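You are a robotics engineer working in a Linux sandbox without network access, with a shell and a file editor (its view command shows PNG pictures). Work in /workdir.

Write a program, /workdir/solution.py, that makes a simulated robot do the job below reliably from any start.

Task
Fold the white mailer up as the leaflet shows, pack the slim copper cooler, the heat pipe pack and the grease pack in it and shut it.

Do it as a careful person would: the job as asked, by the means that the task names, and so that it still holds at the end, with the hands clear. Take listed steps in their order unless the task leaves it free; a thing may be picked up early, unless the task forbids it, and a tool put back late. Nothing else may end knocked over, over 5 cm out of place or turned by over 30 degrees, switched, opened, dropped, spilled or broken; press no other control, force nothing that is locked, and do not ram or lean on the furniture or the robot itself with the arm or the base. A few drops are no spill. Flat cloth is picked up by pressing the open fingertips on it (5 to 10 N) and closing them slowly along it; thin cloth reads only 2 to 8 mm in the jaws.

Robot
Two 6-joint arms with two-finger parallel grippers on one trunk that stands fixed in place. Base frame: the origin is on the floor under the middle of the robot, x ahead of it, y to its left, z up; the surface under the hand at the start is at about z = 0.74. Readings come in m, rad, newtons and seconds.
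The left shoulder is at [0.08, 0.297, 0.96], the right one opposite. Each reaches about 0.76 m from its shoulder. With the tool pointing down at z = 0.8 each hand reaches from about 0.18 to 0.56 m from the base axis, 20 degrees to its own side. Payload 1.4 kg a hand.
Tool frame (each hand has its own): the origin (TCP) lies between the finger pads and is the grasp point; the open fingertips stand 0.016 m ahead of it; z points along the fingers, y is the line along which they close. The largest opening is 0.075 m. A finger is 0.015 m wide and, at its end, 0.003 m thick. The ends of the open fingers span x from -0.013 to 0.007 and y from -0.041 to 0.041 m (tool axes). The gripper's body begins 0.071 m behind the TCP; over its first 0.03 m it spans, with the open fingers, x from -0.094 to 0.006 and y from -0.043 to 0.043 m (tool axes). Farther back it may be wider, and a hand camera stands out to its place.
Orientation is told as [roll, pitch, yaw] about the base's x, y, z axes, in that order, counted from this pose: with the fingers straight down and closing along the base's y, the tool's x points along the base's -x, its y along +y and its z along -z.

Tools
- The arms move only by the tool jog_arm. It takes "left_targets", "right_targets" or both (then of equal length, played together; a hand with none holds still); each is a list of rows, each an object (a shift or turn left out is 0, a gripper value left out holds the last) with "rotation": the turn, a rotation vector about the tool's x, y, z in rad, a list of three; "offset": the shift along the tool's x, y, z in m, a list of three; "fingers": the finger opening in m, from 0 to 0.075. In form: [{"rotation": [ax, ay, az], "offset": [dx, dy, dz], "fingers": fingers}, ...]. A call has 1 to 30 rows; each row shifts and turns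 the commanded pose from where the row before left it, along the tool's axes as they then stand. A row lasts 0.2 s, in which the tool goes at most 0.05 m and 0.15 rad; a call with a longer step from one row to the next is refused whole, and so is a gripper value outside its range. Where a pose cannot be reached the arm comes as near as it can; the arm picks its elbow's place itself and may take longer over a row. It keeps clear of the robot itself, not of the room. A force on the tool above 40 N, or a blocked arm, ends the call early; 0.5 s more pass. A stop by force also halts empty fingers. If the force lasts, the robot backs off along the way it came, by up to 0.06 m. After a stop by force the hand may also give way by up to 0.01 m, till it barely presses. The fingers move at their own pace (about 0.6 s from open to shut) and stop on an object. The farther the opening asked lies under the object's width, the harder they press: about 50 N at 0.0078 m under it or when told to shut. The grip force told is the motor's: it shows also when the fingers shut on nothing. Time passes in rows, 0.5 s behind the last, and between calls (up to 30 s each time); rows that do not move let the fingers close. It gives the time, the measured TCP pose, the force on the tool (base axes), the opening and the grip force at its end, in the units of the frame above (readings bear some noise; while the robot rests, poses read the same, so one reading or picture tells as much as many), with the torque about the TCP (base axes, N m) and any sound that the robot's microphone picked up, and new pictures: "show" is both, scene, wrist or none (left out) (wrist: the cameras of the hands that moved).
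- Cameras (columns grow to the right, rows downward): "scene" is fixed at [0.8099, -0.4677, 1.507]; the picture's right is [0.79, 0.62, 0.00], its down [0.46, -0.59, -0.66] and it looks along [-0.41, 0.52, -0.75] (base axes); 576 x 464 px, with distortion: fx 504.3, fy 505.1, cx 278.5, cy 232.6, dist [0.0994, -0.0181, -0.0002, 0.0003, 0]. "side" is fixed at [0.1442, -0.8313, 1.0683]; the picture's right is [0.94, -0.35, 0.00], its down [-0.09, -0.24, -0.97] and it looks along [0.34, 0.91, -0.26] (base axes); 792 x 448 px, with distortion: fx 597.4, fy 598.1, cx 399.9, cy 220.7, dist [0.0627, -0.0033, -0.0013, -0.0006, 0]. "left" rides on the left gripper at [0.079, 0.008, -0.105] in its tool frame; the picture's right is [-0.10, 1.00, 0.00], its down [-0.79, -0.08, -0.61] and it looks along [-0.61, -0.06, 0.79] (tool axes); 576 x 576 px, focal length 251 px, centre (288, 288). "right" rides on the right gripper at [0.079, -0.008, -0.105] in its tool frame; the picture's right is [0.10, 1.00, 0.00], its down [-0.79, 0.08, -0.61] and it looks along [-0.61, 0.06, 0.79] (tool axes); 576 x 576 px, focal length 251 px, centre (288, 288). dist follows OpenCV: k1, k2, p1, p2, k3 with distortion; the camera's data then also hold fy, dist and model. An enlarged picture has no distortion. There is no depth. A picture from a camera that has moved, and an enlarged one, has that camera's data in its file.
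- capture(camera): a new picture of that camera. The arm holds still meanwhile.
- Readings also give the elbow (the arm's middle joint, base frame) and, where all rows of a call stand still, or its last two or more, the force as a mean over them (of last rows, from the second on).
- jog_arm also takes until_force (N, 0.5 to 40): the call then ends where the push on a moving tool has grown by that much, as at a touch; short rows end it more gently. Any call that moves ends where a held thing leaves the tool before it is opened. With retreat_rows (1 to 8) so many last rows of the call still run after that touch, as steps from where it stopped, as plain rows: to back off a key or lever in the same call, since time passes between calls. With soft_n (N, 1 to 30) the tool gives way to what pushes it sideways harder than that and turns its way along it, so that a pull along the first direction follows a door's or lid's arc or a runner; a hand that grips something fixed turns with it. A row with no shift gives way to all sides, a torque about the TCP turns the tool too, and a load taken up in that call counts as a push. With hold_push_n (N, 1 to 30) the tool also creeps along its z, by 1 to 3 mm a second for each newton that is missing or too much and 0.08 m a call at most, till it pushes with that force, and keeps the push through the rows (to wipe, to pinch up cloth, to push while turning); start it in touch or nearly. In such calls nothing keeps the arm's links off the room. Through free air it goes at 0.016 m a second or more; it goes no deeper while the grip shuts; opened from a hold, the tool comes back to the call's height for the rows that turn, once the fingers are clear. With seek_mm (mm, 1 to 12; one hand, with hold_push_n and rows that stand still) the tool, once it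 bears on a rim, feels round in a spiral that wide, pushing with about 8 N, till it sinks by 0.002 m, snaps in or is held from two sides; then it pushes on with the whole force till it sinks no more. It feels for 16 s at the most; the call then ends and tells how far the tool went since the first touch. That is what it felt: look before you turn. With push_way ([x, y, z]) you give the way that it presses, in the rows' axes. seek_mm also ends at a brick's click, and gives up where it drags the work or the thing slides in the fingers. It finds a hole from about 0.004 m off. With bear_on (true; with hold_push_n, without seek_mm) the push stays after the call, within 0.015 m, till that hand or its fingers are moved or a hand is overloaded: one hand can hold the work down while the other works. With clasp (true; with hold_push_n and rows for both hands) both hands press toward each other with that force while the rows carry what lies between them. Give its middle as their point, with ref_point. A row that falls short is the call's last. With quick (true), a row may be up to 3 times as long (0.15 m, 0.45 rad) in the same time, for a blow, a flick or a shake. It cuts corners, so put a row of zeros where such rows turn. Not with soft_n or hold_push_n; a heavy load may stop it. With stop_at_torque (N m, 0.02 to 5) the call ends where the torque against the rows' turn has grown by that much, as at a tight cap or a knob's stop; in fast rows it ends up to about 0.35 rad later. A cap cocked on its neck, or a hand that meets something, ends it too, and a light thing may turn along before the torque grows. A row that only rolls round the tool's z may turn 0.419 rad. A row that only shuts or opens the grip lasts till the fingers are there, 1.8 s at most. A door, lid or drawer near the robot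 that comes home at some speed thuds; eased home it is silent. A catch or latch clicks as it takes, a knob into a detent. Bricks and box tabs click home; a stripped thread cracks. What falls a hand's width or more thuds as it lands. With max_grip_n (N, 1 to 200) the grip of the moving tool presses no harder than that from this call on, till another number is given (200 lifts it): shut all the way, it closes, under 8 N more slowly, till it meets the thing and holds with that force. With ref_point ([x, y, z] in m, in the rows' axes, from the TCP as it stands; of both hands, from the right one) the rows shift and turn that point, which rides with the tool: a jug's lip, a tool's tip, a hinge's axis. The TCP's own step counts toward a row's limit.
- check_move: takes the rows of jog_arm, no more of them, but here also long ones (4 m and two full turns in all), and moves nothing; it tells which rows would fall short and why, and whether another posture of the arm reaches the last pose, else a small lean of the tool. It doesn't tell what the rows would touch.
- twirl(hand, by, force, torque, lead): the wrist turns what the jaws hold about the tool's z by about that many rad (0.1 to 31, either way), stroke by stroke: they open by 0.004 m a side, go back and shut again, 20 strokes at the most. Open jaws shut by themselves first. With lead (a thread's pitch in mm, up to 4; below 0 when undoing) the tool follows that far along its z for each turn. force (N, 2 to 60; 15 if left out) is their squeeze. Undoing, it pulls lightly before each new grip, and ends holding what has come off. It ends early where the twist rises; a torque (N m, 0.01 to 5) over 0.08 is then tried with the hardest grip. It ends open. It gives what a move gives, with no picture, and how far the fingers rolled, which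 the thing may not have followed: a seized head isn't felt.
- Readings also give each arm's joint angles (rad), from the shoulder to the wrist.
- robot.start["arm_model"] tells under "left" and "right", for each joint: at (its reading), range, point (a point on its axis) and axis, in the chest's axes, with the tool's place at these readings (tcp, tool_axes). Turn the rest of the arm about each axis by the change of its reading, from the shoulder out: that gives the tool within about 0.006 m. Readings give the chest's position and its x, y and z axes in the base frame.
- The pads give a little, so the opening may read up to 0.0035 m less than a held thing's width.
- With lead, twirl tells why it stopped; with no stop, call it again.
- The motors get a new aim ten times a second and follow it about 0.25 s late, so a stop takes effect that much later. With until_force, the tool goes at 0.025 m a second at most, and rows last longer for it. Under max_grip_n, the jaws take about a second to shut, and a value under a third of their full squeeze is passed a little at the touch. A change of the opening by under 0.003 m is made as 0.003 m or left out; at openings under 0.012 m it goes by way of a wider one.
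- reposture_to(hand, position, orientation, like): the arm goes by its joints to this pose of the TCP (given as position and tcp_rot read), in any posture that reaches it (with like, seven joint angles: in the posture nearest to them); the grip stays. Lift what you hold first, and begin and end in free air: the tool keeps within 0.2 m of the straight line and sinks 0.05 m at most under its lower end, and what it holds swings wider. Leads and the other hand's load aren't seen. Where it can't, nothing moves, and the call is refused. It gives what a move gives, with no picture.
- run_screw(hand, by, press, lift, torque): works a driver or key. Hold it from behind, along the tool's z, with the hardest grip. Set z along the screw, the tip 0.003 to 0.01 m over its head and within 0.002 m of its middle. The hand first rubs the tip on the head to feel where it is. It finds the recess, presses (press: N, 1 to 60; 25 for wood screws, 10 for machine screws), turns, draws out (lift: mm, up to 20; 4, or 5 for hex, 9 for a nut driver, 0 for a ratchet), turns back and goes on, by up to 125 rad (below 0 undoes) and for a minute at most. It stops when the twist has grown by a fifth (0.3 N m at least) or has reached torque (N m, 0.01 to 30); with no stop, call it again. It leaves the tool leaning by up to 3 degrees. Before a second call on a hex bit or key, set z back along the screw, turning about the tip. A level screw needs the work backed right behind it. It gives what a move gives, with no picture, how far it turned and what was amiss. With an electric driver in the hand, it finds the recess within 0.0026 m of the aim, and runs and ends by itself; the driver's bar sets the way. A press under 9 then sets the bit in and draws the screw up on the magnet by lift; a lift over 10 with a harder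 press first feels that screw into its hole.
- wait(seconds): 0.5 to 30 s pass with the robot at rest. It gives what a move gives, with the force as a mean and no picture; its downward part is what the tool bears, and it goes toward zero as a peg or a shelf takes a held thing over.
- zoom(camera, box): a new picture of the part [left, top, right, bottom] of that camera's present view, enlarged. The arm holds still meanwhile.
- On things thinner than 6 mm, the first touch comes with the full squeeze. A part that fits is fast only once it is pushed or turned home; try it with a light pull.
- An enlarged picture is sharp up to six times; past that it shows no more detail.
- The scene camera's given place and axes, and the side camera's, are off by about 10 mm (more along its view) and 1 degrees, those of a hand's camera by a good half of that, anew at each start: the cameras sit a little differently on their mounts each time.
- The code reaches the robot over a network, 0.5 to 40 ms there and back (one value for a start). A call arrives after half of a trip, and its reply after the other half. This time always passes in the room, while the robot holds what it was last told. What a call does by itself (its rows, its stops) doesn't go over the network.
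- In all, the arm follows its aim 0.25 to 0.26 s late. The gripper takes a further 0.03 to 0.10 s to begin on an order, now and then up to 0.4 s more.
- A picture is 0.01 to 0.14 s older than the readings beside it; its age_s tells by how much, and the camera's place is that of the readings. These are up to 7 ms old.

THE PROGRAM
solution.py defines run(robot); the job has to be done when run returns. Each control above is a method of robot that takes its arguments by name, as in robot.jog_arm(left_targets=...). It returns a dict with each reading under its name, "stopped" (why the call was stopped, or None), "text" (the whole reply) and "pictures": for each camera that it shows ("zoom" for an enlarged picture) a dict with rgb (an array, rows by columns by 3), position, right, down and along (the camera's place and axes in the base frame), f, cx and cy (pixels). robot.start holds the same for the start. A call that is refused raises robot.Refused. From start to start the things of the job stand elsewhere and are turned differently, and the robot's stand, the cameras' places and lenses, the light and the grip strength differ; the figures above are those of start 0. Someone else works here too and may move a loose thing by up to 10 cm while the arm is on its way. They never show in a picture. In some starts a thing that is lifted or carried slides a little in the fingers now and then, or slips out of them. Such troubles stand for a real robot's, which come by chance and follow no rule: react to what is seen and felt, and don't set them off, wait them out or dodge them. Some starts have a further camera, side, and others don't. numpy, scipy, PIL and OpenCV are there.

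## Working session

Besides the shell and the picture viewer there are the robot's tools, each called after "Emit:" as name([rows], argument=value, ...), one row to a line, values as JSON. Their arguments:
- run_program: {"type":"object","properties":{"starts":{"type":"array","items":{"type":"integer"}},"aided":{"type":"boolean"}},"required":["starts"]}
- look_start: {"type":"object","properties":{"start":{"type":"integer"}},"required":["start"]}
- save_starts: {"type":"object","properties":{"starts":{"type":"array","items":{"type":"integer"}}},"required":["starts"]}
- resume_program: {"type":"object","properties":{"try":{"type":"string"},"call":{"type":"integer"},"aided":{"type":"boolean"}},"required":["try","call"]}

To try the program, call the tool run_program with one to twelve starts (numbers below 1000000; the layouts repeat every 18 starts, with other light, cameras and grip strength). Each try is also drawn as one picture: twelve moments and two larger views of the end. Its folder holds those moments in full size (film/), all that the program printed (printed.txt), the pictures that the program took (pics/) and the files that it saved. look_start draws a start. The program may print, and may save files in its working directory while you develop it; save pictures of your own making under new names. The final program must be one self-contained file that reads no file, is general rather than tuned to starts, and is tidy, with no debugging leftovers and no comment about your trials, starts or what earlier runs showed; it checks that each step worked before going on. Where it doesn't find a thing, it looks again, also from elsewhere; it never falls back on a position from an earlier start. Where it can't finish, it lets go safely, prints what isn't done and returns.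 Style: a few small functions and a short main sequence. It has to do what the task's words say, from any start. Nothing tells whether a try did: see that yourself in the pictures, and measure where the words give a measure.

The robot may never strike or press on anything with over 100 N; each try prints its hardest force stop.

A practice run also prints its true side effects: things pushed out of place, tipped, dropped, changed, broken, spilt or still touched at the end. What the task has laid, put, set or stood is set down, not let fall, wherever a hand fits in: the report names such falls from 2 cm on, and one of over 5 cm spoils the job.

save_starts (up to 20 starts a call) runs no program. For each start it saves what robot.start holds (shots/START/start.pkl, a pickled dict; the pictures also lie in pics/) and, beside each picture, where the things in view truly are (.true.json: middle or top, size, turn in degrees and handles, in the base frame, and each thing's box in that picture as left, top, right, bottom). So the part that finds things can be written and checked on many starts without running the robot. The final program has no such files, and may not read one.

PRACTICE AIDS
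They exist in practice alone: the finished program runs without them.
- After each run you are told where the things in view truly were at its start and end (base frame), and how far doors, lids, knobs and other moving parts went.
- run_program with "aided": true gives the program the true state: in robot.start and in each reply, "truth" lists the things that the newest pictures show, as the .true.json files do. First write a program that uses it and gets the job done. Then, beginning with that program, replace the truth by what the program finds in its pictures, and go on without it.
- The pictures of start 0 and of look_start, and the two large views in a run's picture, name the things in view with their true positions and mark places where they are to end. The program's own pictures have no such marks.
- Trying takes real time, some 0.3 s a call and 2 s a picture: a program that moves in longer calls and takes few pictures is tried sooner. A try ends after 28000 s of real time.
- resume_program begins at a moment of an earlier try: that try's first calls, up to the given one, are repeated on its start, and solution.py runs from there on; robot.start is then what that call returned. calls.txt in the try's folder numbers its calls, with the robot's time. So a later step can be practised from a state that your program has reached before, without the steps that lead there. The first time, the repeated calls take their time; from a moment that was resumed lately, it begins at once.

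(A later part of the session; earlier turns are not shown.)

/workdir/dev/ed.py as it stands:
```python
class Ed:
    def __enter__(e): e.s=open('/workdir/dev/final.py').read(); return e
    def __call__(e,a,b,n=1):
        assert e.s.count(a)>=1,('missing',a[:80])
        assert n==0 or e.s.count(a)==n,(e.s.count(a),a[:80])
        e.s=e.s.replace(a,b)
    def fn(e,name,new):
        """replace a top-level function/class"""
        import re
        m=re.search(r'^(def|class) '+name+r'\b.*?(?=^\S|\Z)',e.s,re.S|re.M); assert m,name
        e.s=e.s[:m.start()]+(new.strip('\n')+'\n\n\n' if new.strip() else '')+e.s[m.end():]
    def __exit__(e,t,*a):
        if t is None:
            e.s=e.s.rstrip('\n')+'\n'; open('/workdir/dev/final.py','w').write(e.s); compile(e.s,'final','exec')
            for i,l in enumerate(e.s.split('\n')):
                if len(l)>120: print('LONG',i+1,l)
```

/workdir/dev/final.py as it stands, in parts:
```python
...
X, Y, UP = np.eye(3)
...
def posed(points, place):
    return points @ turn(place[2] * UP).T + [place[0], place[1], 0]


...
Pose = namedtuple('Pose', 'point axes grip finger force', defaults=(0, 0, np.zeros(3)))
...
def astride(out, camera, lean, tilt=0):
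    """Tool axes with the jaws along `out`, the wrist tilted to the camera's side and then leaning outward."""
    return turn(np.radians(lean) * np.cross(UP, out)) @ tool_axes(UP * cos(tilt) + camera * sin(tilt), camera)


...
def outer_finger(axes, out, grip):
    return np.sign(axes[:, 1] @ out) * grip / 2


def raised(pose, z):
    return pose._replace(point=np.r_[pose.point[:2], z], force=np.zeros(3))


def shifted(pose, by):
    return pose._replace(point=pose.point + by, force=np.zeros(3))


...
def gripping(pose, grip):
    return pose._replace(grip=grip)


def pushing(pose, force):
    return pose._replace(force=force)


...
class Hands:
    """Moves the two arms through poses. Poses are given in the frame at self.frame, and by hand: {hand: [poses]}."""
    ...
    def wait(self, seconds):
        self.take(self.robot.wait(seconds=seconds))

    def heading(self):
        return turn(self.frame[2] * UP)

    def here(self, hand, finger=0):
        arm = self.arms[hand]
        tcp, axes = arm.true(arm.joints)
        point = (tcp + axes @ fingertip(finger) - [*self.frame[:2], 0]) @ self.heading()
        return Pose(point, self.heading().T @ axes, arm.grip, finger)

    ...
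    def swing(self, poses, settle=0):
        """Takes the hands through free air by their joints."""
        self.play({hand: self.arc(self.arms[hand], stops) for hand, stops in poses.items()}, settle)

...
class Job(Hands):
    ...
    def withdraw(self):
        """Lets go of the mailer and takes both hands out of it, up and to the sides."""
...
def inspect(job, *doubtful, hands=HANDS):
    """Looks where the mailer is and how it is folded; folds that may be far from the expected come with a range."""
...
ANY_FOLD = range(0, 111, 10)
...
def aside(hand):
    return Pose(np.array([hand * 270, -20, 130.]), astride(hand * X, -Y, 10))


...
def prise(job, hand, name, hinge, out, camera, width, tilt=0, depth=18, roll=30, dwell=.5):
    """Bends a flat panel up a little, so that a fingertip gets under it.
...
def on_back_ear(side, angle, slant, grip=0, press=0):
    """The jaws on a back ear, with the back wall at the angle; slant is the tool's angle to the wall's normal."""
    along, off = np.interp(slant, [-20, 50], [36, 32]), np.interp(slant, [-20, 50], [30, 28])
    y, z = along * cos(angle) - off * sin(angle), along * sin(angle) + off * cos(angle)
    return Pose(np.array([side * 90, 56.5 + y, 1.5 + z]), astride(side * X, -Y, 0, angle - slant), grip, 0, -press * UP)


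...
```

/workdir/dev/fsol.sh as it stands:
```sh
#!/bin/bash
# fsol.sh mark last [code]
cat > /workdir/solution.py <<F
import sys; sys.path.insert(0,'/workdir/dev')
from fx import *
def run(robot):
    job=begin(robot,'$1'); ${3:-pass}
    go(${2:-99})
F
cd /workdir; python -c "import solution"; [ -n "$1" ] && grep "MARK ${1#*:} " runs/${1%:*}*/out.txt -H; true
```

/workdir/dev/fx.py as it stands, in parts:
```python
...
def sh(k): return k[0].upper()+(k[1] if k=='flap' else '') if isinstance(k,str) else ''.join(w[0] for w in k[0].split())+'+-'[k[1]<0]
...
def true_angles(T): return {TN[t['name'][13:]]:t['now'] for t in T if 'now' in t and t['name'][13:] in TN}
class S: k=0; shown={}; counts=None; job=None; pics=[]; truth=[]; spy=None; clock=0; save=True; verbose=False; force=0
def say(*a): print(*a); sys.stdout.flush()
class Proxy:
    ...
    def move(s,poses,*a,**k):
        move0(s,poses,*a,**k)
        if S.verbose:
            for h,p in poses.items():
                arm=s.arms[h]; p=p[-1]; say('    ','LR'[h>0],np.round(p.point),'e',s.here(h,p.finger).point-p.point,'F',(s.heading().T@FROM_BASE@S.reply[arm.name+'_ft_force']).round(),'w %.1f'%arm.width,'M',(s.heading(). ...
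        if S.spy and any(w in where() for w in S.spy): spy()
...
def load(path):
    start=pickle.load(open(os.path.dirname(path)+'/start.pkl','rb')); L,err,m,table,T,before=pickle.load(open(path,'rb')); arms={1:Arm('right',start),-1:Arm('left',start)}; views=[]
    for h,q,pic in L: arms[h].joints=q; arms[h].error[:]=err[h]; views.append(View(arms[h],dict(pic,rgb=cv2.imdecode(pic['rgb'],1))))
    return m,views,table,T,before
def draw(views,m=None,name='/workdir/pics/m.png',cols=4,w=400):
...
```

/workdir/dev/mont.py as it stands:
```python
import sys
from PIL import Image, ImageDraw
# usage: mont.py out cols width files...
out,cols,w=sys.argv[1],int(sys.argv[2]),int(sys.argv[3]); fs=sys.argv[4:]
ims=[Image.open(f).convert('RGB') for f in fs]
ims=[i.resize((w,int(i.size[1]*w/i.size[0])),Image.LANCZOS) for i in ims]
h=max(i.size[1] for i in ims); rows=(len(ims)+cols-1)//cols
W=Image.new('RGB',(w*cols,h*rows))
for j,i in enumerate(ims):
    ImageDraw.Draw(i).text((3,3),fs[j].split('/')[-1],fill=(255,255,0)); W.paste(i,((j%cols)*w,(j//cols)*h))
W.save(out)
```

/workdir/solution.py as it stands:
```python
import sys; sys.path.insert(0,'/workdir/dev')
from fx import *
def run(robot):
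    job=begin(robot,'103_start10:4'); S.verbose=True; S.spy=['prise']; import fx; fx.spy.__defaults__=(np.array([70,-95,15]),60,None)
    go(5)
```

View /workdir/pics/m.png

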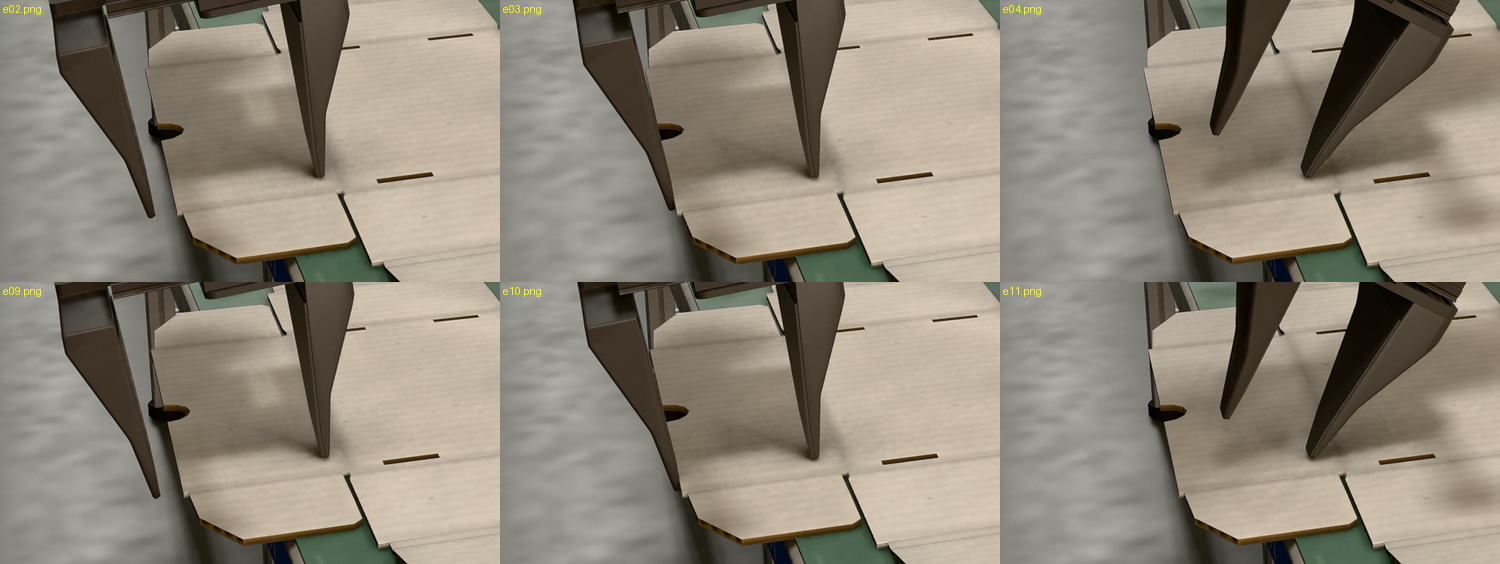

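```bash
cd /workdir/dev; python - <<'E'
from ed import Ed
with Ed() as e:
    e.fn('prise','''def prise(job, hand, name, hinge, out, camera, width, tilt=0, roll=30, dwell=.5):
    """Bends a flat panel up a little, so that a fingertip gets under it.

    One fingertip presses at the crease, the other catches the free edge, and the hand rolls over the first one.
    """
    def over_edge(lean, z):
        axes = astride(out, camera, lean, tilt)
        point = hinge + (width + 4) * out + z * UP + (z < 0) * tilt / 5 * camera
        return Pose(point, axes, wide, outer_finger(axes, out, wide))

    arm, crease, wide, lean = job.arms[hand], job.heading() @ np.cross(UP, out), width + 7.5, 5
    job.swing({hand: [over_edge(8, 60)], -hand: [aside(-hand)]})
    job.move({hand: [over_edge(8, 8)]}, settle=2)
    job.move({hand: [over_edge(angle, -PRISE_DEPTH) for angle in (8, 6.5, lean)]}, 5)
    moment = arm.moment
    if posed(over_edge(0, 0).point, job.mailer.place)[1] > job.table.edge:
        for lean in np.arange(3.2, -2, -.6):
            job.move({hand: [over_edge(lean, -PRISE_DEPTH)]}, 6)
            if (arm.moment - moment) @ crease > 8 * wide:
                break
    shut = gripping(over_edge(lean - .5, -PRISE_DEPTH), width - 28)
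    job.move({hand: [shut]}, max_grip_n=12)
    pin = shifted(raised(job.here(hand, -np.sign(shut.finger) * arm.width / 2), -PRISE_DEPTH), tilt / 5 * camera)
    rolled = [pin._replace(axes=astride(out, camera, -angle, tilt)) for angle in range(0, roll + 1, 2)]
    job.move({hand: rolled}, 6)
    job.wait(dwell)
    held = arm.width > shut.grip + 3
    loose = raised(rolled[-1], job.here(hand, pin.finger).point[2] + 1 if held else 7)
    job.move({hand: [loose, loose, gripping(loose, wide), gripping(shifted(loose, 3 * UP), wide)]}, 24)
    job.move({hand: [raised(loose, z)._replace(grip=wide, axes=astride(out, camera, lean, tilt))
                     for z, lean in ((40, -20), (105, 0))]}, 30, max_grip_n=200)
    job.mailer[name] = 12 * held
''')
    e("PRISED = 6\n","PRISED = 6\nPRISE_DEPTH = 20\n")
    e("-Y, X, 67.5, depth=15, roll=34, dwell=4)","-Y, X, 67.5, roll=34, dwell=4)")
E
cat > ex2.py <<'E'
from fx import *
def experiment(job):
    S.save=False
    for hand,name,hinge,out,cam,w,kw in [(1,('back ear',1),np.array([90,76,0]),X,-Y,52.7,dict(tilt=15)),(-1,('back ear',-1),np.array([-90,76,0]),-X,-Y,52.7,dict(tilt=15)),(1,('inner',1),168.2*X,X,-Y,66.3,{}),(-1,('inner',-1),-168.2*X,-X,-Y,66.3,{}),(1,'front',np.array([70,-56.5,0]),-Y,X,67.5,dict(roll=34,dwell=4))]:
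        L=[]; m0=F.Hands.move
        def mv(s,p,*a,**k):
            m0(s,p,*a,**k); arm=s.arms[hand]; L.append((round(arm.width-w,1),round(S.reply[arm.name+'_ft_force'][2])))
        F.Hands.move=mv; S.force=0
        try: F.prise(job,hand,name,hinge,out,cam,w,**kw)
        except Trouble: job.withdraw()
        F.Hands.move=m0
        say('PRISE',sh(name),'steps',len(L)-6,'pinch',L[-4],'rolled',L[-3],'F',round(S.force)); F.inspect(job,{name:ANY_FOLD})
E
./fsol.sh "103_start10:0" -1 "import ex2; ex2.experiment(job)"
```

```text
runs/103_start10/out.txt:--- MARK 0 call 243 t 216 F 17 cpu 28 (bring the blank within reach)
```

Emit:
resume_program(try="103_start10", call=243, aided=true)

```text
start 10: the program ran to its end; ended at 385 s after 175 calls; force stops 0; side effects: none; picture: runs/105_start10/film.png
truly, at the start (base frame, m): white mailer middle [0.441, 0.051, 0.741], turned -139.0 degrees; slim copper cooler middle [0.525, 0.319, 0.748], turned 169.0 degrees; white mailer inside top [0.443, 0.048, 0.743], turned -139.0 degrees; heat pipe pack middle [0.5, -0.34, 0.748], turned -53.0 degrees; grease pack middle [0.369, 0.236, 0.748], turned 60.0 degrees; white mailer right inner wall middle [0.289, -0.082, 0.741], turned to 0.0 degrees (shut 90.0, open 0.0); white mailer right wall top middle [0.317, -0.058, 0.741], turned to -0.0 degrees (shut 90.0, open 0.0); white mailer right outer wall middle [0.345, -0.033, 0.741], turned to -0.0 degrees (shut 90.0, open 0.0); white mailer right front ear middle [0.295, 0.042, 0.741], turned to -0.0 degrees (shut 90.0, open 0.0); white mailer right back ear middle [0.413, -0.092, 0.741], turned to 0.0 degrees (shut 90.0, open 0.0); white mailer front wall middle [0.381, 0.119, 0.741], turned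 to 0.0 degrees (shut 90.0, open 0.0); white mailer left front ear middle [0.468, 0.194, 0.741], turned to -0.0 degrees (shut 90.0, open 0.0); white mailer back wall middle [0.5, -0.017, 0.741], turned to -0.0 degrees (shut 90.0, open 0.0); white mailer right lid wing middle [0.479, -0.155, 0.741], turned to 0.0 degrees (shut 90.0, open 0.0); white mailer left outer wall middle [0.536, 0.135, 0.741], turned to -0.0 degrees (shut 90.0, open 0.0); white mailer left wall top middle [0.564, 0.16, 0.741], turned to 0.0 degrees (shut 90.0, open 0.0)
truly, at the end (base frame, m): white mailer middle [0.371, -0.014, 0.742], turned -90.0 degrees; slim copper cooler middle [0.525, 0.319, 0.748], turned 169.0 degrees; white mailer inside top [0.375, -0.014, 0.743], turned -90.0 degrees; heat pipe pack middle [0.5, -0.34, 0.748], turned -53.0 degrees; grease pack middle [0.426, 0.436, 0.748], turned -180.0 degrees; white mailer left inner wall middle [0.37, 0.187, 0.748], turned to 11.0 degrees (shut 90.0, open 0.0); white mailer right inner wall middle [0.372, -0.215, 0.745], turned to 4.9 degrees (shut 90.0, open 0.0); white mailer right wall top middle [0.372, -0.179, 0.742], turned to 0.7 degrees (shut 90.0, open 0.0); white mailer left wall top middle [0.37, 0.151, 0.742], turned to 0.1 degrees (shut 90.0, open 0.0); white mailer right outer wall middle [0.371, -0.141, 0.742], turned to 0.0 degrees (shut 90.0, open 0.0); white mailer right front ear middle [0.284, -0.129, 0.752], turned to 0.0 degrees (shut 90.0, open 0.0); white mailer left outer wall middle [0.37, 0.114, 0.742], turned to 0.0 degrees (shut 90.0, open 0.0); white mailer left front ear middle [0.283, 0.101, 0.752], turned to 0.1 degrees (shut 90.0, open 0.0); white mailer right back ear middle [0.461, -0.128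, 0.747], turned to 12.8 degrees (shut 90.0, open 0.0); white mailer left back ear middle [0.459, 0.101, 0.747], turned to 12.2 degrees (shut 90.0, open 0.0); white mailer front wall middle [0.282, -0.014, 0.753], turned to 19.1 degrees (shut 90.0, open 0.0)
truly, parts that move: white mailer right inner wall turns from 90 (shut) to 0 (open) degrees: 0 at the start, 0 to 5 on the way, 4.9 at the end; white mailer right wall top turns from 90 (shut) to 0 (open) degrees: -0 at the start, -2.9 to 0.7 on the way, 0.7 at the end; white mailer right outer wall turns from 90 (shut) to 0 (open) degrees: -0 at the start, -0 to -0 on the way, 0 at the end; white mailer right front ear turns from 90 (shut) to 0 (open) degrees: -0 at the start, -0 to -0 on the way, 0 at the end; white mailer right back ear turns from 90 (shut) to 0 (open) degrees: 0 at the start, 0 to 33.3 on the way, 12.8 at the end; white mailer front wall turns from 90 (shut) to 0 (open) degrees: 0 at the start, 0 to 40.7 on the way, 19.1 at the end; white mailer left front ear turns from 90 (shut) to 0 (open) degrees: -0 at the start, -0 to 0.1 on the way, 0.1 at the end; white mailer back wall turns from 90 (shut) to 0 (open) degrees: -0 at the start, -0 to -0 on the way, -0 at the end
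```

```bash
cd /workdir/dev; cut -c1-200 ../runs/105_start10/out.txt | sed 's/  */ /g; s/inspect at.*\]//'; ./fsol.sh "103_start17:0" -1 "import ex2; ex2.experiment(job)"
```

```text
PRISE be+ steps 4 pinch (-2.9, 12) rolled (-11.1, 10) F 18
 n01 t=245  be+=13/13 c=146
PRISE be- steps 3 pinch (-2.5, 14) rolled (-10.5, 9) F 17
 n02 t=278  be-=12/12 c=148
PRISE i+ steps 5 pinch (2.8, 15) rolled (-16.1, 10) F 17
 n03 t=314  i+=5/5 c=141
PRISE i- steps 4 pinch (0.7, 15) rolled (-6.5, 13) F 18
 n04 t=348  i-=11/11 c=141
PRISE F steps 0 pinch (-1.6, 12) rolled (-3.7, 10) F 16
 n05 t=384  F=19/18 c=139
DONE
runs/103_start17/out.txt:--- MARK 0 call 224 t 192 F 19 cpu 27 (bring the blank within reach)
```

```bash
cd /workdir/dev; python - <<'E'
from ed import Ed
with Ed() as e:
    e.fn('prise','''def prise(job, hand, name, hinge, out, camera, width, tilt=0, roll=28, dwell=.5):
    """Bends a flat panel up a little, so that a fingertip gets under it.

    One fingertip presses at the crease, the other catches the free edge, and the hand rolls over the first one.
    """
    def over(lean, grip=width + 7.5):
        return Pose(hinge + width / 2 * out + UP, astride(out, camera, lean, tilt), grip, force=-PRISE_PRESS * UP)

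    arm, crease, lean = job.arms[hand], job.heading() @ np.cross(UP, out), 5
    job.swing({hand: [raised(over(8), 60)], -hand: [aside(-hand)]})
    job.move({hand: [raised(over(8), 13)]}, settle=2)
    job.move({hand: [raised(over(8), 4), over(8), over(6.5), over(lean)]}, 8)
    moment = arm.moment
    if posed(hinge + (width + 4) * out, job.mailer.place)[1] > job.table.edge:
        for lean in np.arange(3.2, -2.5, -.6):
            job.move({hand: [over(lean)]}, 6)
            if (arm.moment - moment) @ crease > 10 * width:
                break
    shut = over(lean - .5, width - 28)
    job.move({hand: [shut]}, max_grip_n=PRISE_GRIP)
    pin = pushing(job.here(hand, -outer_finger(shut.axes, out, arm.width)), shut.force)
    rolled = [pin._replace(axes=astride(out, camera, -angle, tilt)) for angle in range(0, roll + 1, 2)]
    job.move({hand: rolled}, 6)
    job.wait(dwell)
    held, wide = arm.width > shut.grip + 3, over(0).grip
    loose = raised(rolled[-1], job.here(hand, pin.finger).point[2] + 1 if held else 7)
    job.move({hand: [loose, loose, gripping(loose, wide), gripping(shifted(loose, 3 * UP), wide)]}, 24)
    job.move({hand: [raised(loose, z)._replace(grip=wide, axes=astride(out, camera, lean, tilt))
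                     for z, lean in ((40, -20), (105, 0))]}, 30, max_grip_n=200)
    job.mailer[name] = 12 * held
''')
    e("PRISE_DEPTH = 20\n","PRISE_PRESS = 18\nPRISE_GRIP = 10\n")
    e("-Y, X, 67.5, roll=34, dwell=4)","-Y, X, 67.5, roll=30, dwell=4)")
E
sed -i 's/roll=34/roll=30/' ex2.py; ./fsol.sh "103_start10:0" -1 "import ex2; ex2.experiment(job)"
```

```text
runs/103_start10/out.txt:--- MARK 0 call 243 t 216 F 17 cpu 28 (bring the blank within reach)
```

Emit:
resume_program(try="103_start10", call=243, aided=true)

```text
start 10: the program ran to its end; ended at 377 s after 165 calls; force stops 0; side effects: none; picture: runs/106_start10/film.png
truly, at the start (base frame, m): white mailer middle [0.441, 0.051, 0.741], turned -139.0 degrees; slim copper cooler middle [0.525, 0.319, 0.748], turned 169.0 degrees; white mailer inside top [0.443, 0.048, 0.743], turned -139.0 degrees; heat pipe pack middle [0.5, -0.34, 0.748], turned -53.0 degrees; grease pack middle [0.369, 0.236, 0.748], turned 60.0 degrees; white mailer right inner wall middle [0.289, -0.082, 0.741], turned to 0.0 degrees (shut 90.0, open 0.0); white mailer right wall top middle [0.317, -0.058, 0.741], turned to -0.0 degrees (shut 90.0, open 0.0); white mailer right outer wall middle [0.345, -0.033, 0.741], turned to -0.0 degrees (shut 90.0, open 0.0); white mailer right front ear middle [0.295, 0.042, 0.741], turned to -0.0 degrees (shut 90.0, open 0.0); white mailer right back ear middle [0.413, -0.092, 0.741], turned to 0.0 degrees (shut 90.0, open 0.0); white mailer front wall middle [0.381, 0.119, 0.741], turned to 0.0 degrees (shut 90.0, open 0.0); white mailer left front ear middle [0.468, 0.194, 0.741], turned to -0.0 degrees (shut 90.0, open 0.0); white mailer back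 wall middle [0.5, -0.017, 0.741], turned to -0.0 degrees (shut 90.0, open 0.0); white mailer right lid wing middle [0.479, -0.155, 0.741], turned to 0.0 degrees (shut 90.0, open 0.0); white mailer left outer wall middle [0.536, 0.135, 0.741], turned to -0.0 degrees (shut 90.0, open 0.0); white mailer left wall top middle [0.564, 0.16, 0.741], turned to 0.0 degrees (shut 90.0, open 0.0)
truly, at the end (base frame, m): white mailer middle [0.367, -0.002, 0.742], turned -91.0 degrees; slim copper cooler middle [0.525, 0.319, 0.748], turned 169.0 degrees; white mailer inside top [0.371, -0.002, 0.743], turned -91.0 degrees; heat pipe pack middle [0.5, -0.34, 0.748], turned -53.0 degrees; grease pack middle [0.426, 0.436, 0.748], turned -180.0 degrees; white mailer left inner wall middle [0.37, 0.199, 0.748], turned to 11.9 degrees (shut 90.0, open 0.0); white mailer right inner wall middle [0.364, -0.203, 0.748], turned to 11.4 degrees (shut 90.0, open 0.0); white mailer left wall top middle [0.369, 0.163, 0.742], turned to -0.0 degrees (shut 90.0, open 0.0); white mailer right wall top middle [0.364, -0.166, 0.742], turned to -0.1 degrees (shut 90.0, open 0.0); white mailer left outer wall middle [0.369, 0.126, 0.742], turned to -0.0 degrees (shut 90.0, open 0.0); white mailer right outer wall middle [0.365, -0.129, 0.742], turned to 0.0 degrees (shut 90.0, open 0.0); white mailer left front ear middle [0.28, 0.115, 0.75], turned to 0.0 degrees (shut 90.0, open 0.0); white mailer right front ear middle [0.277, -0.115, 0.75], turned to 0.0 degrees (shut 90.0, open 0.0); white mailer right back ear middle [0.454, -0.117, 0.747], turned to 11.9 degrees (shut 90.0, open 0.0); white mailer left back ear middle [0.457, 0.112, 0.747], turned to 12.7 degrees (shut 90.0, open 0.0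); white mailer front wall middle [0.278, 0.0, 0.751], turned to 15.5 degrees (shut 90.0, open 0.0)
truly, parts that move: white mailer right inner wall turns from 90 (shut) to 0 (open) degrees: 0 at the start, 0 to 30.2 on the way, 11.4 at the end; white mailer right wall top turns from 90 (shut) to 0 (open) degrees: -0 at the start, -0.1 to 0.4 on the way, -0.1 at the end; white mailer right outer wall turns from 90 (shut) to 0 (open) degrees: -0 at the start, -0 to -0 on the way, 0 at the end; white mailer right front ear turns from 90 (shut) to 0 (open) degrees: -0 at the start, -0 to -0 on the way, 0 at the end; white mailer right back ear turns from 90 (shut) to 0 (open) degrees: 0 at the start, 0 to 31.7 on the way, 11.9 at the end; white mailer front wall turns from 90 (shut) to 0 (open) degrees: 0 at the start, 0 to 35 on the way, 15.5 at the end; white mailer left front ear turns from 90 (shut) to 0 (open) degrees: -0 at the start, -0 to -0 on the way, 0 at the end; white mailer back wall turns from 90 (shut) to 0 (open) degrees: -0 at the start, -0 to -0 on the way, -0 at the end
```

```bash
cd /workdir/dev; cut -c1-200 ../runs/106_start10/out.txt | sed 's/  */ /g; s/inspect at.*\]//'; ./fsol.sh "103_start17:0" -1 "import ex2; ex2.experiment(job)"
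```

```text
PRISE be+ steps 2 pinch (1.7, 22) rolled (-4.5, 20) F 25
 n01 t=244  be+=12/12 c=150
PRISE be- steps 2 pinch (2.2, 25) rolled (-6.1, 20) F 26
 n02 t=276  be-=13/13 c=145
PRISE i+ steps 3 pinch (2.7, 19) rolled (-3.7, 18) F 21
 n03 t=308  i+=11/11 c=144
PRISE i- steps 3 pinch (2.8, 22) rolled (-3.4, 18) F 22
 n04 t=341  i-=12/12 c=139
PRISE F steps 0 pinch (-4.5, 18) rolled (-6.4, 19) F 20
 n05 t=376  F=16/15 c=136
DONE
runs/103_start17/out.txt:--- MARK 0 call 224 t 192 F 19 cpu 27 (bring the blank within reach)
```

```bash
cd /workdir/dev; grep -n "" ../runs/103_start14/calls.txt | sed -n 1,3p | cut -c1-200; grep -n -i "left the tool\|click\|limit" ../runs/103_start14/calls.txt | cut -c1-200; ./fsol.sh "103_start14:7" 8 "S.verbose=True; S.spy=['roll','seat']; import fx; fx.spy.__defaults__=(np.array([90,0,55]),100,'scene')"
```

```text
1:1 0.1 s check_move
2:2 3.4 s jog_arm
3:3 4.4 s wait
runs/103_start14/out.txt:--- MARK 7 call 623 t 587 F 15 cpu 62 (fold the left front ear)
```

Emit:
resume_program(try="103_start14", call=623, aided=true)

```text
start 14: the program ran to its end; ended at 736 s after 176 calls; force stops 1, the hardest at 48 N; side effects: none; picture: runs/107_start14/film.png
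truly, at the start (base frame, m): white mailer middle [0.329, 0.082, 0.741], turned -99.0 degrees; slim copper cooler middle [0.627, 0.226, 0.748], turned 80.0 degrees; white mailer inside top [0.333, 0.082, 0.743], turned -99.0 degrees; heat pipe pack middle [0.615, -0.246, 0.748], turned 95.0 degrees; grease pack middle [0.481, 0.334, 0.748], turned -166.0 degrees; white mailer right outer wall middle [0.309, -0.044, 0.741], turned to -0.0 degrees (shut 90.0, open 0.0); white mailer right wall top middle [0.304, -0.08, 0.741], turned to 0.0 degrees (shut 90.0, open 0.0); white mailer right front ear middle [0.223, -0.017, 0.741], turned to -0.0 degrees (shut 90.0, open 0.0); white mailer right inner wall middle [0.298, -0.117, 0.741], turned to 0.0 degrees (shut 90.0, open 0.0); white mailer right back ear middle [0.399, -0.045, 0.741], turned to 0.0 degrees (shut 90.0, open 0.0); white mailer front wall middle [0.24, 0.096, 0.741], turned to 0.0 degrees (shut 90.0, open 0.0); white mailer back wall middle [0.419, 0.068, 0.741], turned to -0.0 degrees (shut 90.0, open 0.0); white mailer right lid wing middle [0.49, -0.051, 0.741], turned to 0.0 degrees (shut 90.0, open 0.0); white mailer lid middle [0.507, 0.055, 0.741], turned to -0.0 degrees (shut 90.0, open 0.0); white mailer left front ear middle [0.259, 0.21, 0.741], turned to -0.0 degrees (shut 90.0, open 0.0); white mailer left outer wall middle [0.349, 0.208, 0.741], turned to -0.0 degrees (shut 90.0, open 0.0)
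truly, at the end (base frame, m): white mailer middle [0.351, 0.023, 0.777], turned -100.0 degrees; slim copper cooler middle [0.627, 0.226, 0.748], turned 80.0 degrees; white mailer inside top [0.355, 0.022, 0.776], turned -100.0 degrees; heat pipe pack middle [0.615, -0.246, 0.748], turned 95.0 degrees; grease pack middle [0.481, 0.334, 0.748], turned -166.0 degrees; white mailer left front ear middle [0.363, 0.118, 0.827], turned to 75.6 degrees (shut 90.0, open 0.0); white mailer right wall top middle [0.361, -0.119, 0.82], turned to 31.4 degrees (shut 90.0, open 0.0); white mailer left inner wall middle [0.391, 0.22, 0.784], turned to 10.1 degrees (shut 90.0, open 0.0); white mailer left wall top middle [0.381, 0.185, 0.779], turned to -0.0 degrees (shut 90.0, open 0.0); white mailer right inner wall middle [0.378, -0.093, 0.834], turned to 71.4 degrees (shut 90.0, open 0.0); white mailer left outer wall middle [0.374, 0.148, 0.778], turned to 0.9 degrees (shut 90.0, open 0.0); white mailer right outer wall middle [0.347, -0.094, 0.797], turned to 49.4 degrees (shut 90.0, open 0.0); white mailer right front ear middle [0.33, -0.066, 0.826], turned to 87.6 degrees (shut 90.0, open 0.0); white mailer front wall middle [0.326, 0.027, 0.841], turned to 84.7 degrees (shut 90.0, open 0.0); white mailer right back ear middle [0.41, -0.082, 0.767], turned to 83.9 degrees (shut 90.0, open 0.0); white mailer left back ear middle [0.442, 0.097, 0.767], turned to 91.5 degrees (shut 90.0, open 0.0)
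truly, parts that move: white mailer right outer wall turns from 90 (shut) to 0 (open) degrees: -0 at the start, -0.1 to 91.7 on the way, 49.4 at the end; white mailer right wall top turns from 90 (shut) to 0 (open) degrees: 0 at the start, -0.1 to 61.2 on the way, 31.4 at the end; white mailer right front ear turns from 90 (shut) to 0 (open) degrees: -0 at the start, -70.1 to 151 on the way, 87.6 at the end; white mailer right inner wall turns from 90 (shut) to 0 (open) degrees: 0 at the start, 0 to 123.8 on the way, 71.4 at the end; white mailer right back ear turns from 90 (shut) to 0 (open) degrees: 0 at the start, 0 to 156.8 on the way, 83.9 at the end; white mailer front wall turns from 90 (shut) to 0 (open) degrees: 0 at the start, 0 to 158.7 on the way, 84.7 at the end; white mailer back wall turns from 90 (shut) to 0 (open) degrees: -0 at the start, -0.5 to 85.3 on the way, 39.2 at the end; white mailer right lid wing turns from 90 (shut) to 0 (open) degrees: 0 at the start, 0 to 0.2 on the way, 0.1 at the end
```

```bash
cd /workdir/dev; cut -c1-200 ../runs/107_start14/out.txt | sed 's/  */ /g; s/ M \[[^]]*\]//' | grep -v "raise_back\|pinch" | head -50
```

```text
 R [ 92. 389. 105.] e [0.5 2.9 6.1] F [-1. -1. -4.] w 25.9 rot [ 0.7 0.6 -0.4] rise:814>
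 n01 t=633 inspect at [ 8.1 372.5 0.7] err [-0.9 -1.5 -0.3] B=84/83 be-=89/93 c=106
 R [250. -8. 10.] e [2.3 1.8 1.2] F [ 1. -0. 4.] w 0.0 rot [ 0.2 -0.1 -0.2] roll:1394>
 >> e02 | [ 9. 374. 1.] roll:1394>
 R [228. -8. 4.] e [ 2.7 -1.9 2.3] F [ 5. 5. -5.] w 0.0 rot [-0.8 0.5 -0.3] roll:1395>
 >> e03 | [ 9. 374. 1.] roll:1395>
 R [ 76. -8. 124.] e [ 2.8 -1.9 0.2] F [3. 0. 5.] w 70.2 rot [-1. 0.3 0.1] roll:1396>
 >> e04 i+=20 o+=87 t+=7 | [ 10. 375. 1.] roll:1396>
 R [72. -8. 52.] e [-2.8 3.6 14.1] F [ 5. -3. 3.] w 28.4 rot [0.7 2.6 0.3] roll:1398>
 >> e05 be+=112 fe+=100 i+=52 o+=92 t+=61 | [ 8. 376. 1.] roll:1398>
 STOP stopped in row 9 (right hand): the held thing left the tool; the commanded pose is now the measured one <fold_side:1434 work_at:1157 action:1425 roll:1399> [-1.3, 1.6, 2.1] [-1.5, -1.2, 3.7]
 R [64. -8. 11.] e [-1.5 11.6 15.7] F [ 3. 1. 14.] w 30.2 rot [ 2.5 1. -0.4] roll:1399>
 >> e06 be+=91 fe+=89 i+=108 o+=89 t+=46 | [ 7. 376. 1.] roll:1399>
 R [90. -8. 10.] e [-0.6 13. 14.5] F [-3. 4. 2.] w 7.9 rot [3.4 0.2 0.3] seat:1377>
 >> e07 i+=124 t+=56 | [ 7. 376. 1.] seat:1377>
 R [90. -8. 10.] e [-2.2 12.9 14.5] F [-2. 3. 3.] w 13.0 rot [3.3 0.7 0.3] seat:1378>
 >> e08 t+=51 | [ 7. 376. 1.] seat:1378>
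 R [90. -8. 6.] e [-6.7 7.4 -3.1] F [-2. 0. 16.] w 24.1 rot [1.5 2.1 0.6] seat:1380>
 >> e09 be+=90 i+=120 t+=45 | [ 7. 376. 1.] seat:1380>
 R [ 90. -43. 88.] e [ 1.6 0.4 -0.9] F [ 2. 2. -5.] w 25.9 rot [ 0.1 0.3 -0.3] seat:1382>
 >> e10 i+=74 o+=56 t+=32 | [ 7. 374. 0.] seat:1382>
 R [ 87 -20 85] e [ 0.4 -0.6 -1.1] F [ 5. -5. -1.] w 0.0 rot [-0.3 -0.1 0.3] seat:1384>
 >> e11 i+=76 o+=51 | [ 7. 375. 0.] seat:1384>
 R [ 87 -20 72] e [ 1.7 -5.2 -3.8] F [-0. -2. 25.] w 0.0 rot [-1.1 -0.1 0.6] seat:1386>
 >> e12 fe+=93 i+=83 t+=34 | [ 7. 375. 0.] seat:1386>
 R [ 87 -20 90] e [ 0.2 -1.2 -2. ] F [-1. -0. -4.] w 0.0 rot [0.1 0.6 0.5] seat:1387>
 >> e13 fe+=88 i+=73 t+=32 | [ 7. 376. 0.] seat:1387>
 STOP stopped in row 9 (right hand): the force on the tool passed its limit at 48 N (the readings are from after the stop); the commanded pose is now the me <fold_side:1434 work_at:1157 action:1427 
 TROUBLE ('stopped in row 9 (right hand): the force on the tool passed its limit at 48 N (the readings are from after the stop); the commanded pose is now the measured one',) <fold_side:1434 work_at
 R [ 88. 359. 71.] e [0.2 1.9 1.1] F [ 0. -1. 1.] w 60.1 rot [ 0.5 -0.2 -0. ] withdraw:831>
 L [-94. 406. 32.] e [-2.1 -6. -5. ] F [-0. 0. -5.] w 22.0 rot [-1.3 0.4 -0.1] withdraw:831>
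 R [ 91. 329. 143.] e [ 1.7 -1.2 -7.4] F [ 1. 1. -5.] w 60.1 rot [-0.9 -0.4 -0.4] withdraw:834>
 L [-93. 358. 91.] e [-0.8 -1.5 -1.4] F [ 3. 5. -4.] w 22.0 rot [-0.6 -0.3 -0.3] withdraw:834>
 n14 t=696 inspect at [ 0.1 394.1 7.8] err [-1.9 2.1 0.8] F=83/82 be+=84/87 be-=85/83 fe-=76/86 i+=72/60 t+=31/83 c=88
 R [ 81. 458. 52.] e [0.7 0.8 0.9] F [ 2. -2. -1.] w 22.0 rot [ 0.1 0.2 -0.4] withdraw:831>
 L [-89. 422. 54.] e [ 1.6 -2.5 0.3] F [-1. -3. -2.] w 0.0 rot [-0.3 -0. -0.8] withdraw:831>
 R [ 88. 412. 113.] e [ 0.6 0. -5.9] F [-3. 7. -1.] w 22.0 rot [-0.5 0.1 -0.2] withdraw:834>
 L [-89. 405. 130.] e [ 0.1 -1.7 -4.9] F [-2. 0. -3.] w 0.0 rot [-0.9 0.1 -0.2] withdraw:834>
 n15 t=736 inspect at [-26.4 337.4 -10.4] err [ -3.4 -13.6 -0.4] be-=92/92 fe-=76/86 i+=71/60 i-=10/24 o+=49/75 t+=31/83 c=84
 TROUBLE ('the mailer is out of reach',) <fold_side:1434 work_at:1162 slide_into_place:985 stroke_toward:966>
FAILED fold the back wall and the right side Trouble('the mailer is out of reach') ['fold_side:1434', 'work_at:1162', 'slide_into_place:985', 'stroke_toward:966']
```

```bash
cd /workdir/dev; R=../runs/107_start14; python mont.py ../pics/m.png 3 520 $R/e04.png $R/e05.png $R/e06.png
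```

```text
(no output)
```

View /workdir/pics/m.png

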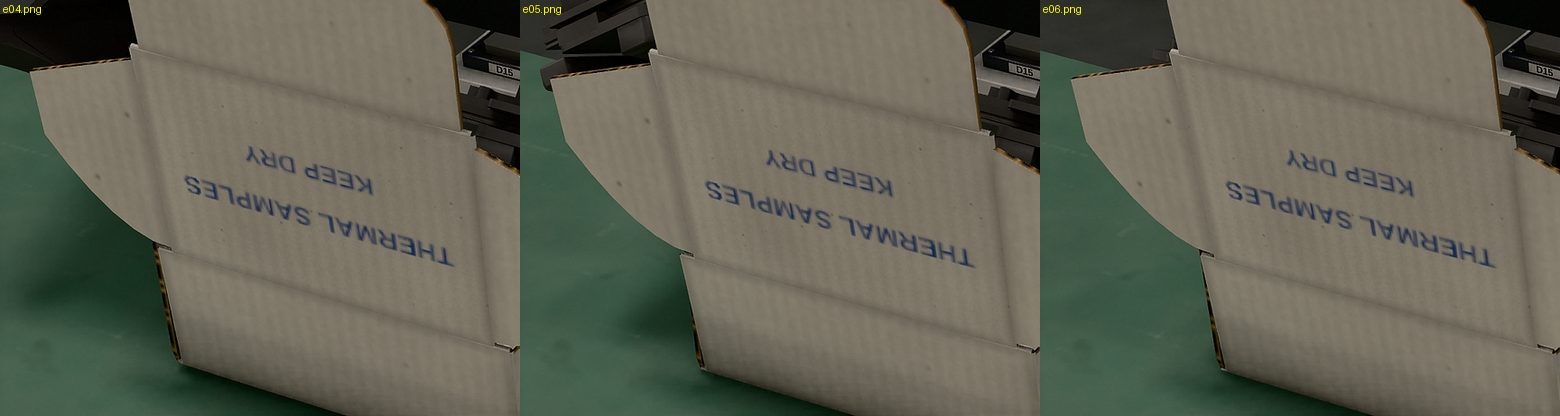

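```bash
cd /workdir/dev; python - <<'E'
from ed import Ed
with Ed() as e:
    e("((-1, 28, -9), (1, 60, 20), (-1, 86, 44))","((-1, 28, -9), (1, 60, 20), (-1, 90, 48))")
    e("if angle > end - 5 and end < 86:","if angle > end - 5 and end < 90:")
    e("if holder and end == 86:","if holder and end == 90:")
    e("-1: [on_back_ear(-1, angle, 44, 0, 2)]}] * 2","-1: [on_back_ear(-1, angle, 48, 0, 2)]}] * 2")
    e("on_back_ear(-1, 86, 44, 0, 8)","on_back_ear(-1, 90, 48, 0, 8)")
E
./fsol.sh "103_start14:7" 9 "S.verbose=True; S.spy=['roll','seat','raise_back']; import fx; fx.spy.__defaults__=(np.array([0,0,55]),150,'side')"
python - <<'E'
from fx import *
m,views,table,T,before=load('../runs/103_start17/n24_inspect.pkl')
print(before['lid'],before['flap'],m['lid'],m['flap'],true_angles(T))
draw(views,m,cols=3,w=500)
E
```

```text
runs/103_start14/out.txt:--- MARK 7 call 623 t 587 F 15 cpu 62 (fold the left front ear)
-42.0 58.0 -42.26451835007804 111.28262894783568 {('wing', 1): 89.4, ('wing', -1): 90.3, 'flap': 54.8, 'lid': -38.1, ('top', 1): 93.3, ('top', -1): 93.1, ('back ear', 1): 89.5, ('back ear', -1): 89.5, ('outer', 1): 89.6, ('outer', -1): 89.6, ('inner', 1): 86.1, ('front ear', 1): 89.5, ('front ear', -1): 89.5, ('inner', -1): 86.3}
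```

View /workdir/pics/m.png

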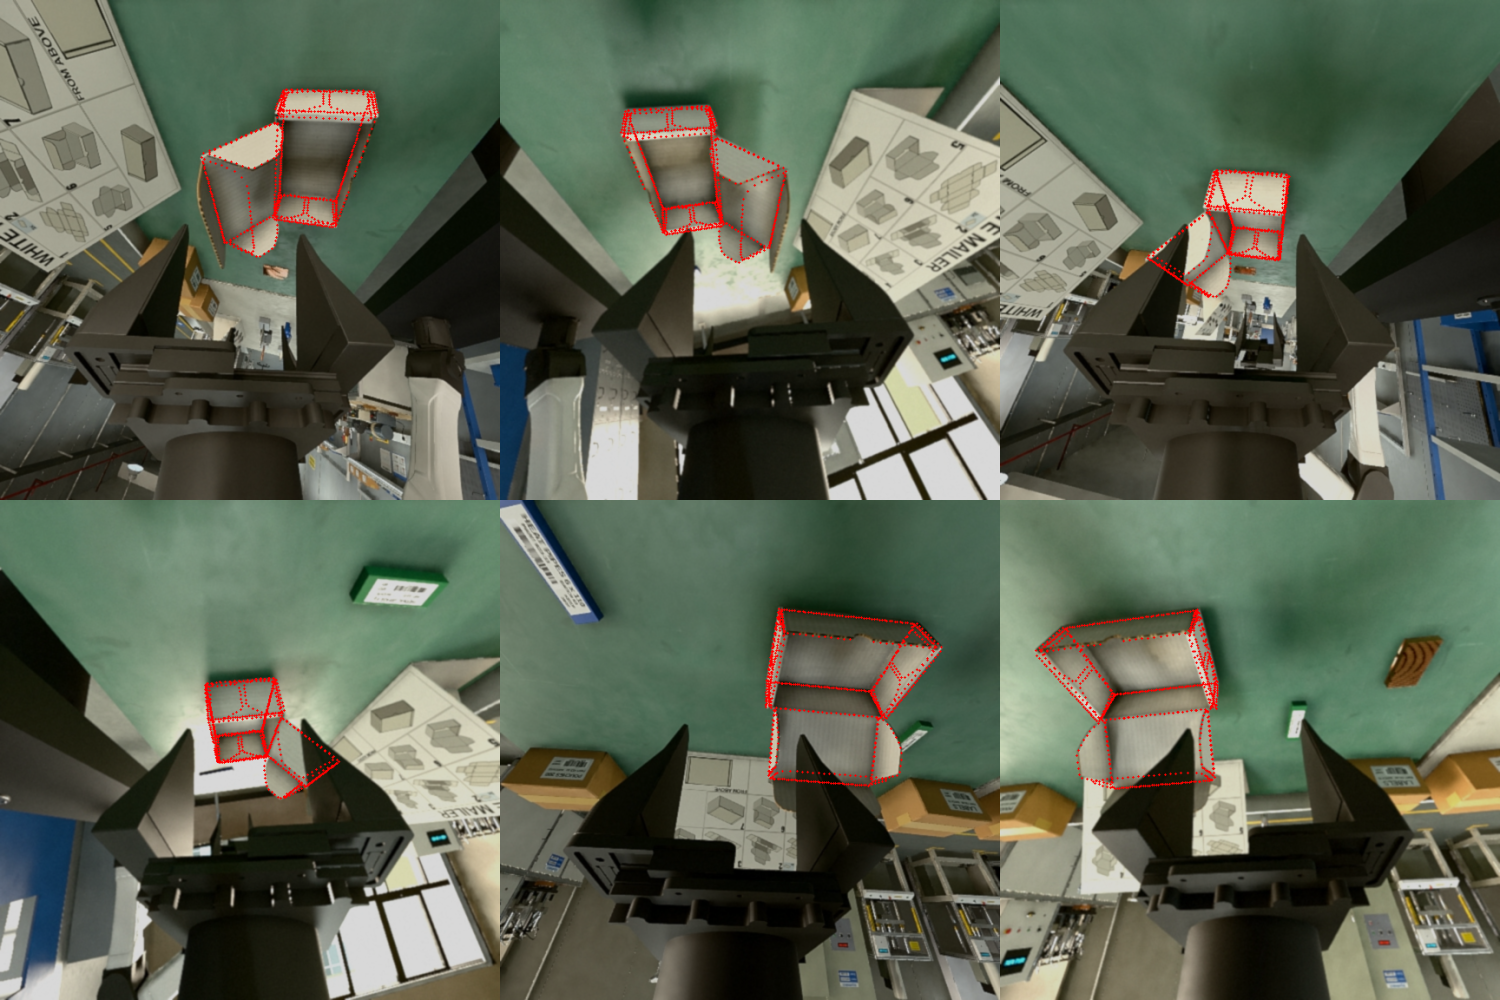

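Emit:
resume_program(try="103_start14", call=623, aided=true)

```text
start 14: the program ran to its end; ended at 1152 s after 753 calls; force stops 0; side effects: none; picture: runs/108_start14/film.png
truly, at the start (base frame, m): white mailer middle [0.329, 0.082, 0.741], turned -99.0 degrees; slim copper cooler middle [0.627, 0.226, 0.748], turned 80.0 degrees; white mailer inside top [0.333, 0.082, 0.743], turned -99.0 degrees; heat pipe pack middle [0.615, -0.246, 0.748], turned 95.0 degrees; grease pack middle [0.481, 0.334, 0.748], turned -166.0 degrees; white mailer right outer wall middle [0.309, -0.044, 0.741], turned to -0.0 degrees (shut 90.0, open 0.0); white mailer right wall top middle [0.304, -0.08, 0.741], turned to 0.0 degrees (shut 90.0, open 0.0); white mailer right front ear middle [0.223, -0.017, 0.741], turned to -0.0 degrees (shut 90.0, open 0.0); white mailer right inner wall middle [0.298, -0.117, 0.741], turned to 0.0 degrees (shut 90.0, open 0.0); white mailer right back ear middle [0.399, -0.045, 0.741], turned to 0.0 degrees (shut 90.0, open 0.0); white mailer front wall middle [0.24, 0.096, 0.741], turned to 0.0 degrees (shut 90.0, open 0.0); white mailer back wall middle [0.419, 0.068, 0.741], turned to -0.0 degrees (shut 90.0, open 0.0); white mailer right lid wing middle [0.49, -0.051, 0.741], turned to 0.0 degrees (shut 90.0, open 0.0); white mailer lid middle [0.507, 0.055, 0.741], turned to -0.0 degrees (shut 90.0, open 0.0); white mailer left front ear middle [0.259, 0.21, 0.741], turned to -0.0 degrees (shut 90.0, open 0.0); white mailer left outer wall middle [0.349, 0.208, 0.741], turned to -0.0 degrees (shut 90.0, open 0.0)
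truly, at the end (base frame, m): white mailer middle [0.383, -0.007, 0.741], turned -83.0 degrees; slim copper cooler middle [0.627, 0.226, 0.748], turned 80.0 degrees; white mailer inside top [0.387, -0.007, 0.743], turned -83.0 degrees; heat pipe pack middle [0.615, -0.246, 0.748], turned 95.0 degrees; grease pack middle [0.481, 0.334, 0.748], turned -166.0 degrees; white mailer right inner wall middle [0.401, -0.155, 0.794], turned to 71.9 degrees (shut 90.0, open 0.0); white mailer left inner wall middle [0.358, 0.192, 0.747], turned to 10.1 degrees (shut 90.0, open 0.0); white mailer right wall top middle [0.403, -0.167, 0.762], turned to 28.9 degrees (shut 90.0, open 0.0); white mailer left wall top middle [0.362, 0.156, 0.742], turned to -0.0 degrees (shut 90.0, open 0.0); white mailer right front ear middle [0.363, -0.102, 0.774], turned to 87.0 degrees (shut 90.0, open 0.0); white mailer left front ear middle [0.339, 0.083, 0.774], turned to 78.1 degrees (shut 90.0, open 0.0); white mailer right outer wall middle [0.398, -0.133, 0.751], turned to 15.4 degrees (shut 90.0, open 0.0); white mailer left outer wall middle [0.367, 0.119, 0.742], turned to 0.1 degrees (shut 90.0, open 0.0); white mailer left back ear middle [0.434, 0.092, 0.782], turned to 84.7 degrees (shut 90.0, open 0.0); white mailer left lid wing middle [0.514, 0.117, 0.826], turned to -0.8 degrees (shut 90.0, open 0.0); white mailer right back ear middle [0.456, -0.09, 0.782], turned to 86.9 degrees (shut 90.0, open 0.0)
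truly, parts that move: white mailer right outer wall turns from 90 (shut) to 0 (open) degrees: -0 at the start, -0 to 90.5 on the way, 15.4 at the end; white mailer right wall top turns from 90 (shut) to 0 (open) degrees: 0 at the start, 0 to 59.7 on the way, 28.9 at the end; white mailer right front ear turns from 90 (shut) to 0 (open) degrees: -0 at the start, -0 to 116.5 on the way, 87 at the end; white mailer right inner wall turns from 90 (shut) to 0 (open) degrees: 0 at the start, 0 to 128.3 on the way, 71.9 at the end; white mailer right back ear turns from 90 (shut) to 0 (open) degrees: 0 at the start, 0 to 92.3 on the way, 86.9 at the end; white mailer front wall turns from 90 (shut) to 0 (open) degrees: 0 at the start, 0 to 92.4 on the way, 90.1 at the end; white mailer back wall turns from 90 (shut) to 0 (open) degrees: -0 at the start, -0 to 92.3 on the way, 92.3 at the end; white mailer right lid wing turns from 90 (shut) to 0 (open) degrees: 0 at the start, -12.1 to 1 on the way, -2.5 at the end
```

```bash
cd /workdir/dev; cut -c1-170 ../runs/108_start14/out.txt | sed 's/  */ /g; s/ M \[[^]]*\]//' | sed -n 30,56p
```

```text
 L [-90. 48. 43.] e [ 7.8 -3.6 -4.2] F [6. 1. 7.] w 2.2 rot [-0.6 -1. -1. ] raise_back_wall:1331>
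 >> e14 | [ 14. 371. 0.] raise_back_wall:1331>
 R [90. 16. 83.] e [1.8 3.3 2.2] F [-4. 8. -2.] w 25.9 rot [ 0.3 0.2 -0.2] raise_back_wall:1334>
 L [-90. 48. 43.] e [ 9.5 -4.2 -4.2] F [3. 2. 8.] w 2.2 rot [-0.7 -1.2 -1.1] raise_back_wall:1334>
 >> e15 | [ 14. 371. 0.] raise_back_wall:1334>
 L [-90. 28. 34.] e [ 3.5 -5.7 -4.3] F [4. 3. 0.] w 2.2 rot [-1.2 -0.7 -0.6] raise_back_wall:1335>
 >> e16 B=88 be-=85 | [ 10. 376. 5.] raise_back_wall:1335>
 L [-90. 28. 34.] e [ 2.2 -7.1 -6.8] F [ 0. -1. 12.] w 2.2 rot [-1.1 -0.6 -0.7] raise_back_wall:1338>
 >> e17 | [ 10. 376. 5.] raise_back_wall:1338>
 R [ 93. 390. 105.] e [1. 2.8 3.4] F [-1. -0. -4.] w 25.9 rot [ 0.4 0.3 -0.3] rise:814>
 n18 t=636 inspect at [ 8.6 377.1 4.3] err [-1.4 1.1 -0.7] c=88
 R [250. -8. 10.] e [2.8 1.3 0. ] F [ 4. 4. -4.] w 0.0 rot [ 0.4 -0.2 -0.2] roll:1394>
 >> e19 | [ 10. 377. 5.] roll:1394>
 R [228. -8. 4.] e [ 1.8 -1.8 1.5] F [ 5. 5. -5.] w 0.0 rot [-0.6 0.4 -0.3] roll:1395>
 >> e20 | [ 10. 377. 5.] roll:1395>
 R [ 76. -8. 124.] e [ 2. -1.6 0.7] F [3. 1. 5.] w 70.2 rot [-1.1 0.4 0.1] roll:1396>
 >> e21 i+=20 o+=87 t+=8 | [ 10. 377. 5.] roll:1396>
 STOP stopped in row 13 (right hand): the held thing left the tool; the commanded pose is now the measured one <fold_side:1434 work_at:1157 action:1425 roll:1398> [-0.6
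 R [72. -8. 52.] e [-2.2 2.7 8. ] F [ 2. -1. 11.] w 27.7 rot [0.3 2.1 0.1] roll:1398>
 >> e22 fe+=95 i+=73 o+=90 t+=57 | [ 8. 378. 5.] roll:1398>
 STOP stopped in row 9 (right hand): the held thing left the tool; the commanded pose is now the measured one <fold_side:1434 work_at:1157 action:1425 roll:1399> [-2.2,
 R [64. -8. 11.] e [-2.8 8.4 13. ] F [ 4. 0. 12.] w 30.2 rot [ 1.9 0.8 -0.2] roll:1399>
 >> e23 F=76 fe+=89 i+=110 t+=46 | [ 8. 378. 5.] roll:1399>
 R [90. -8. 10.] e [-0.1 9.3 12. ] F [-1. 3. 2.] w 8.3 rot [ 2.4 -0.1 0. ] seat:1377>
 >> e24 be+=90 i+=124 t+=55 | [ 7. 378. 5.] seat:1377>
 R [90. -8. 10.] e [-2.1 9.4 12.1] F [-2. 2. 2.] w 12.2 rot [2.4 0.5 0.2] seat:1378>
 >> e25 i+=122 t+=52 | [ 7. 377. 5.] seat:1378>
```

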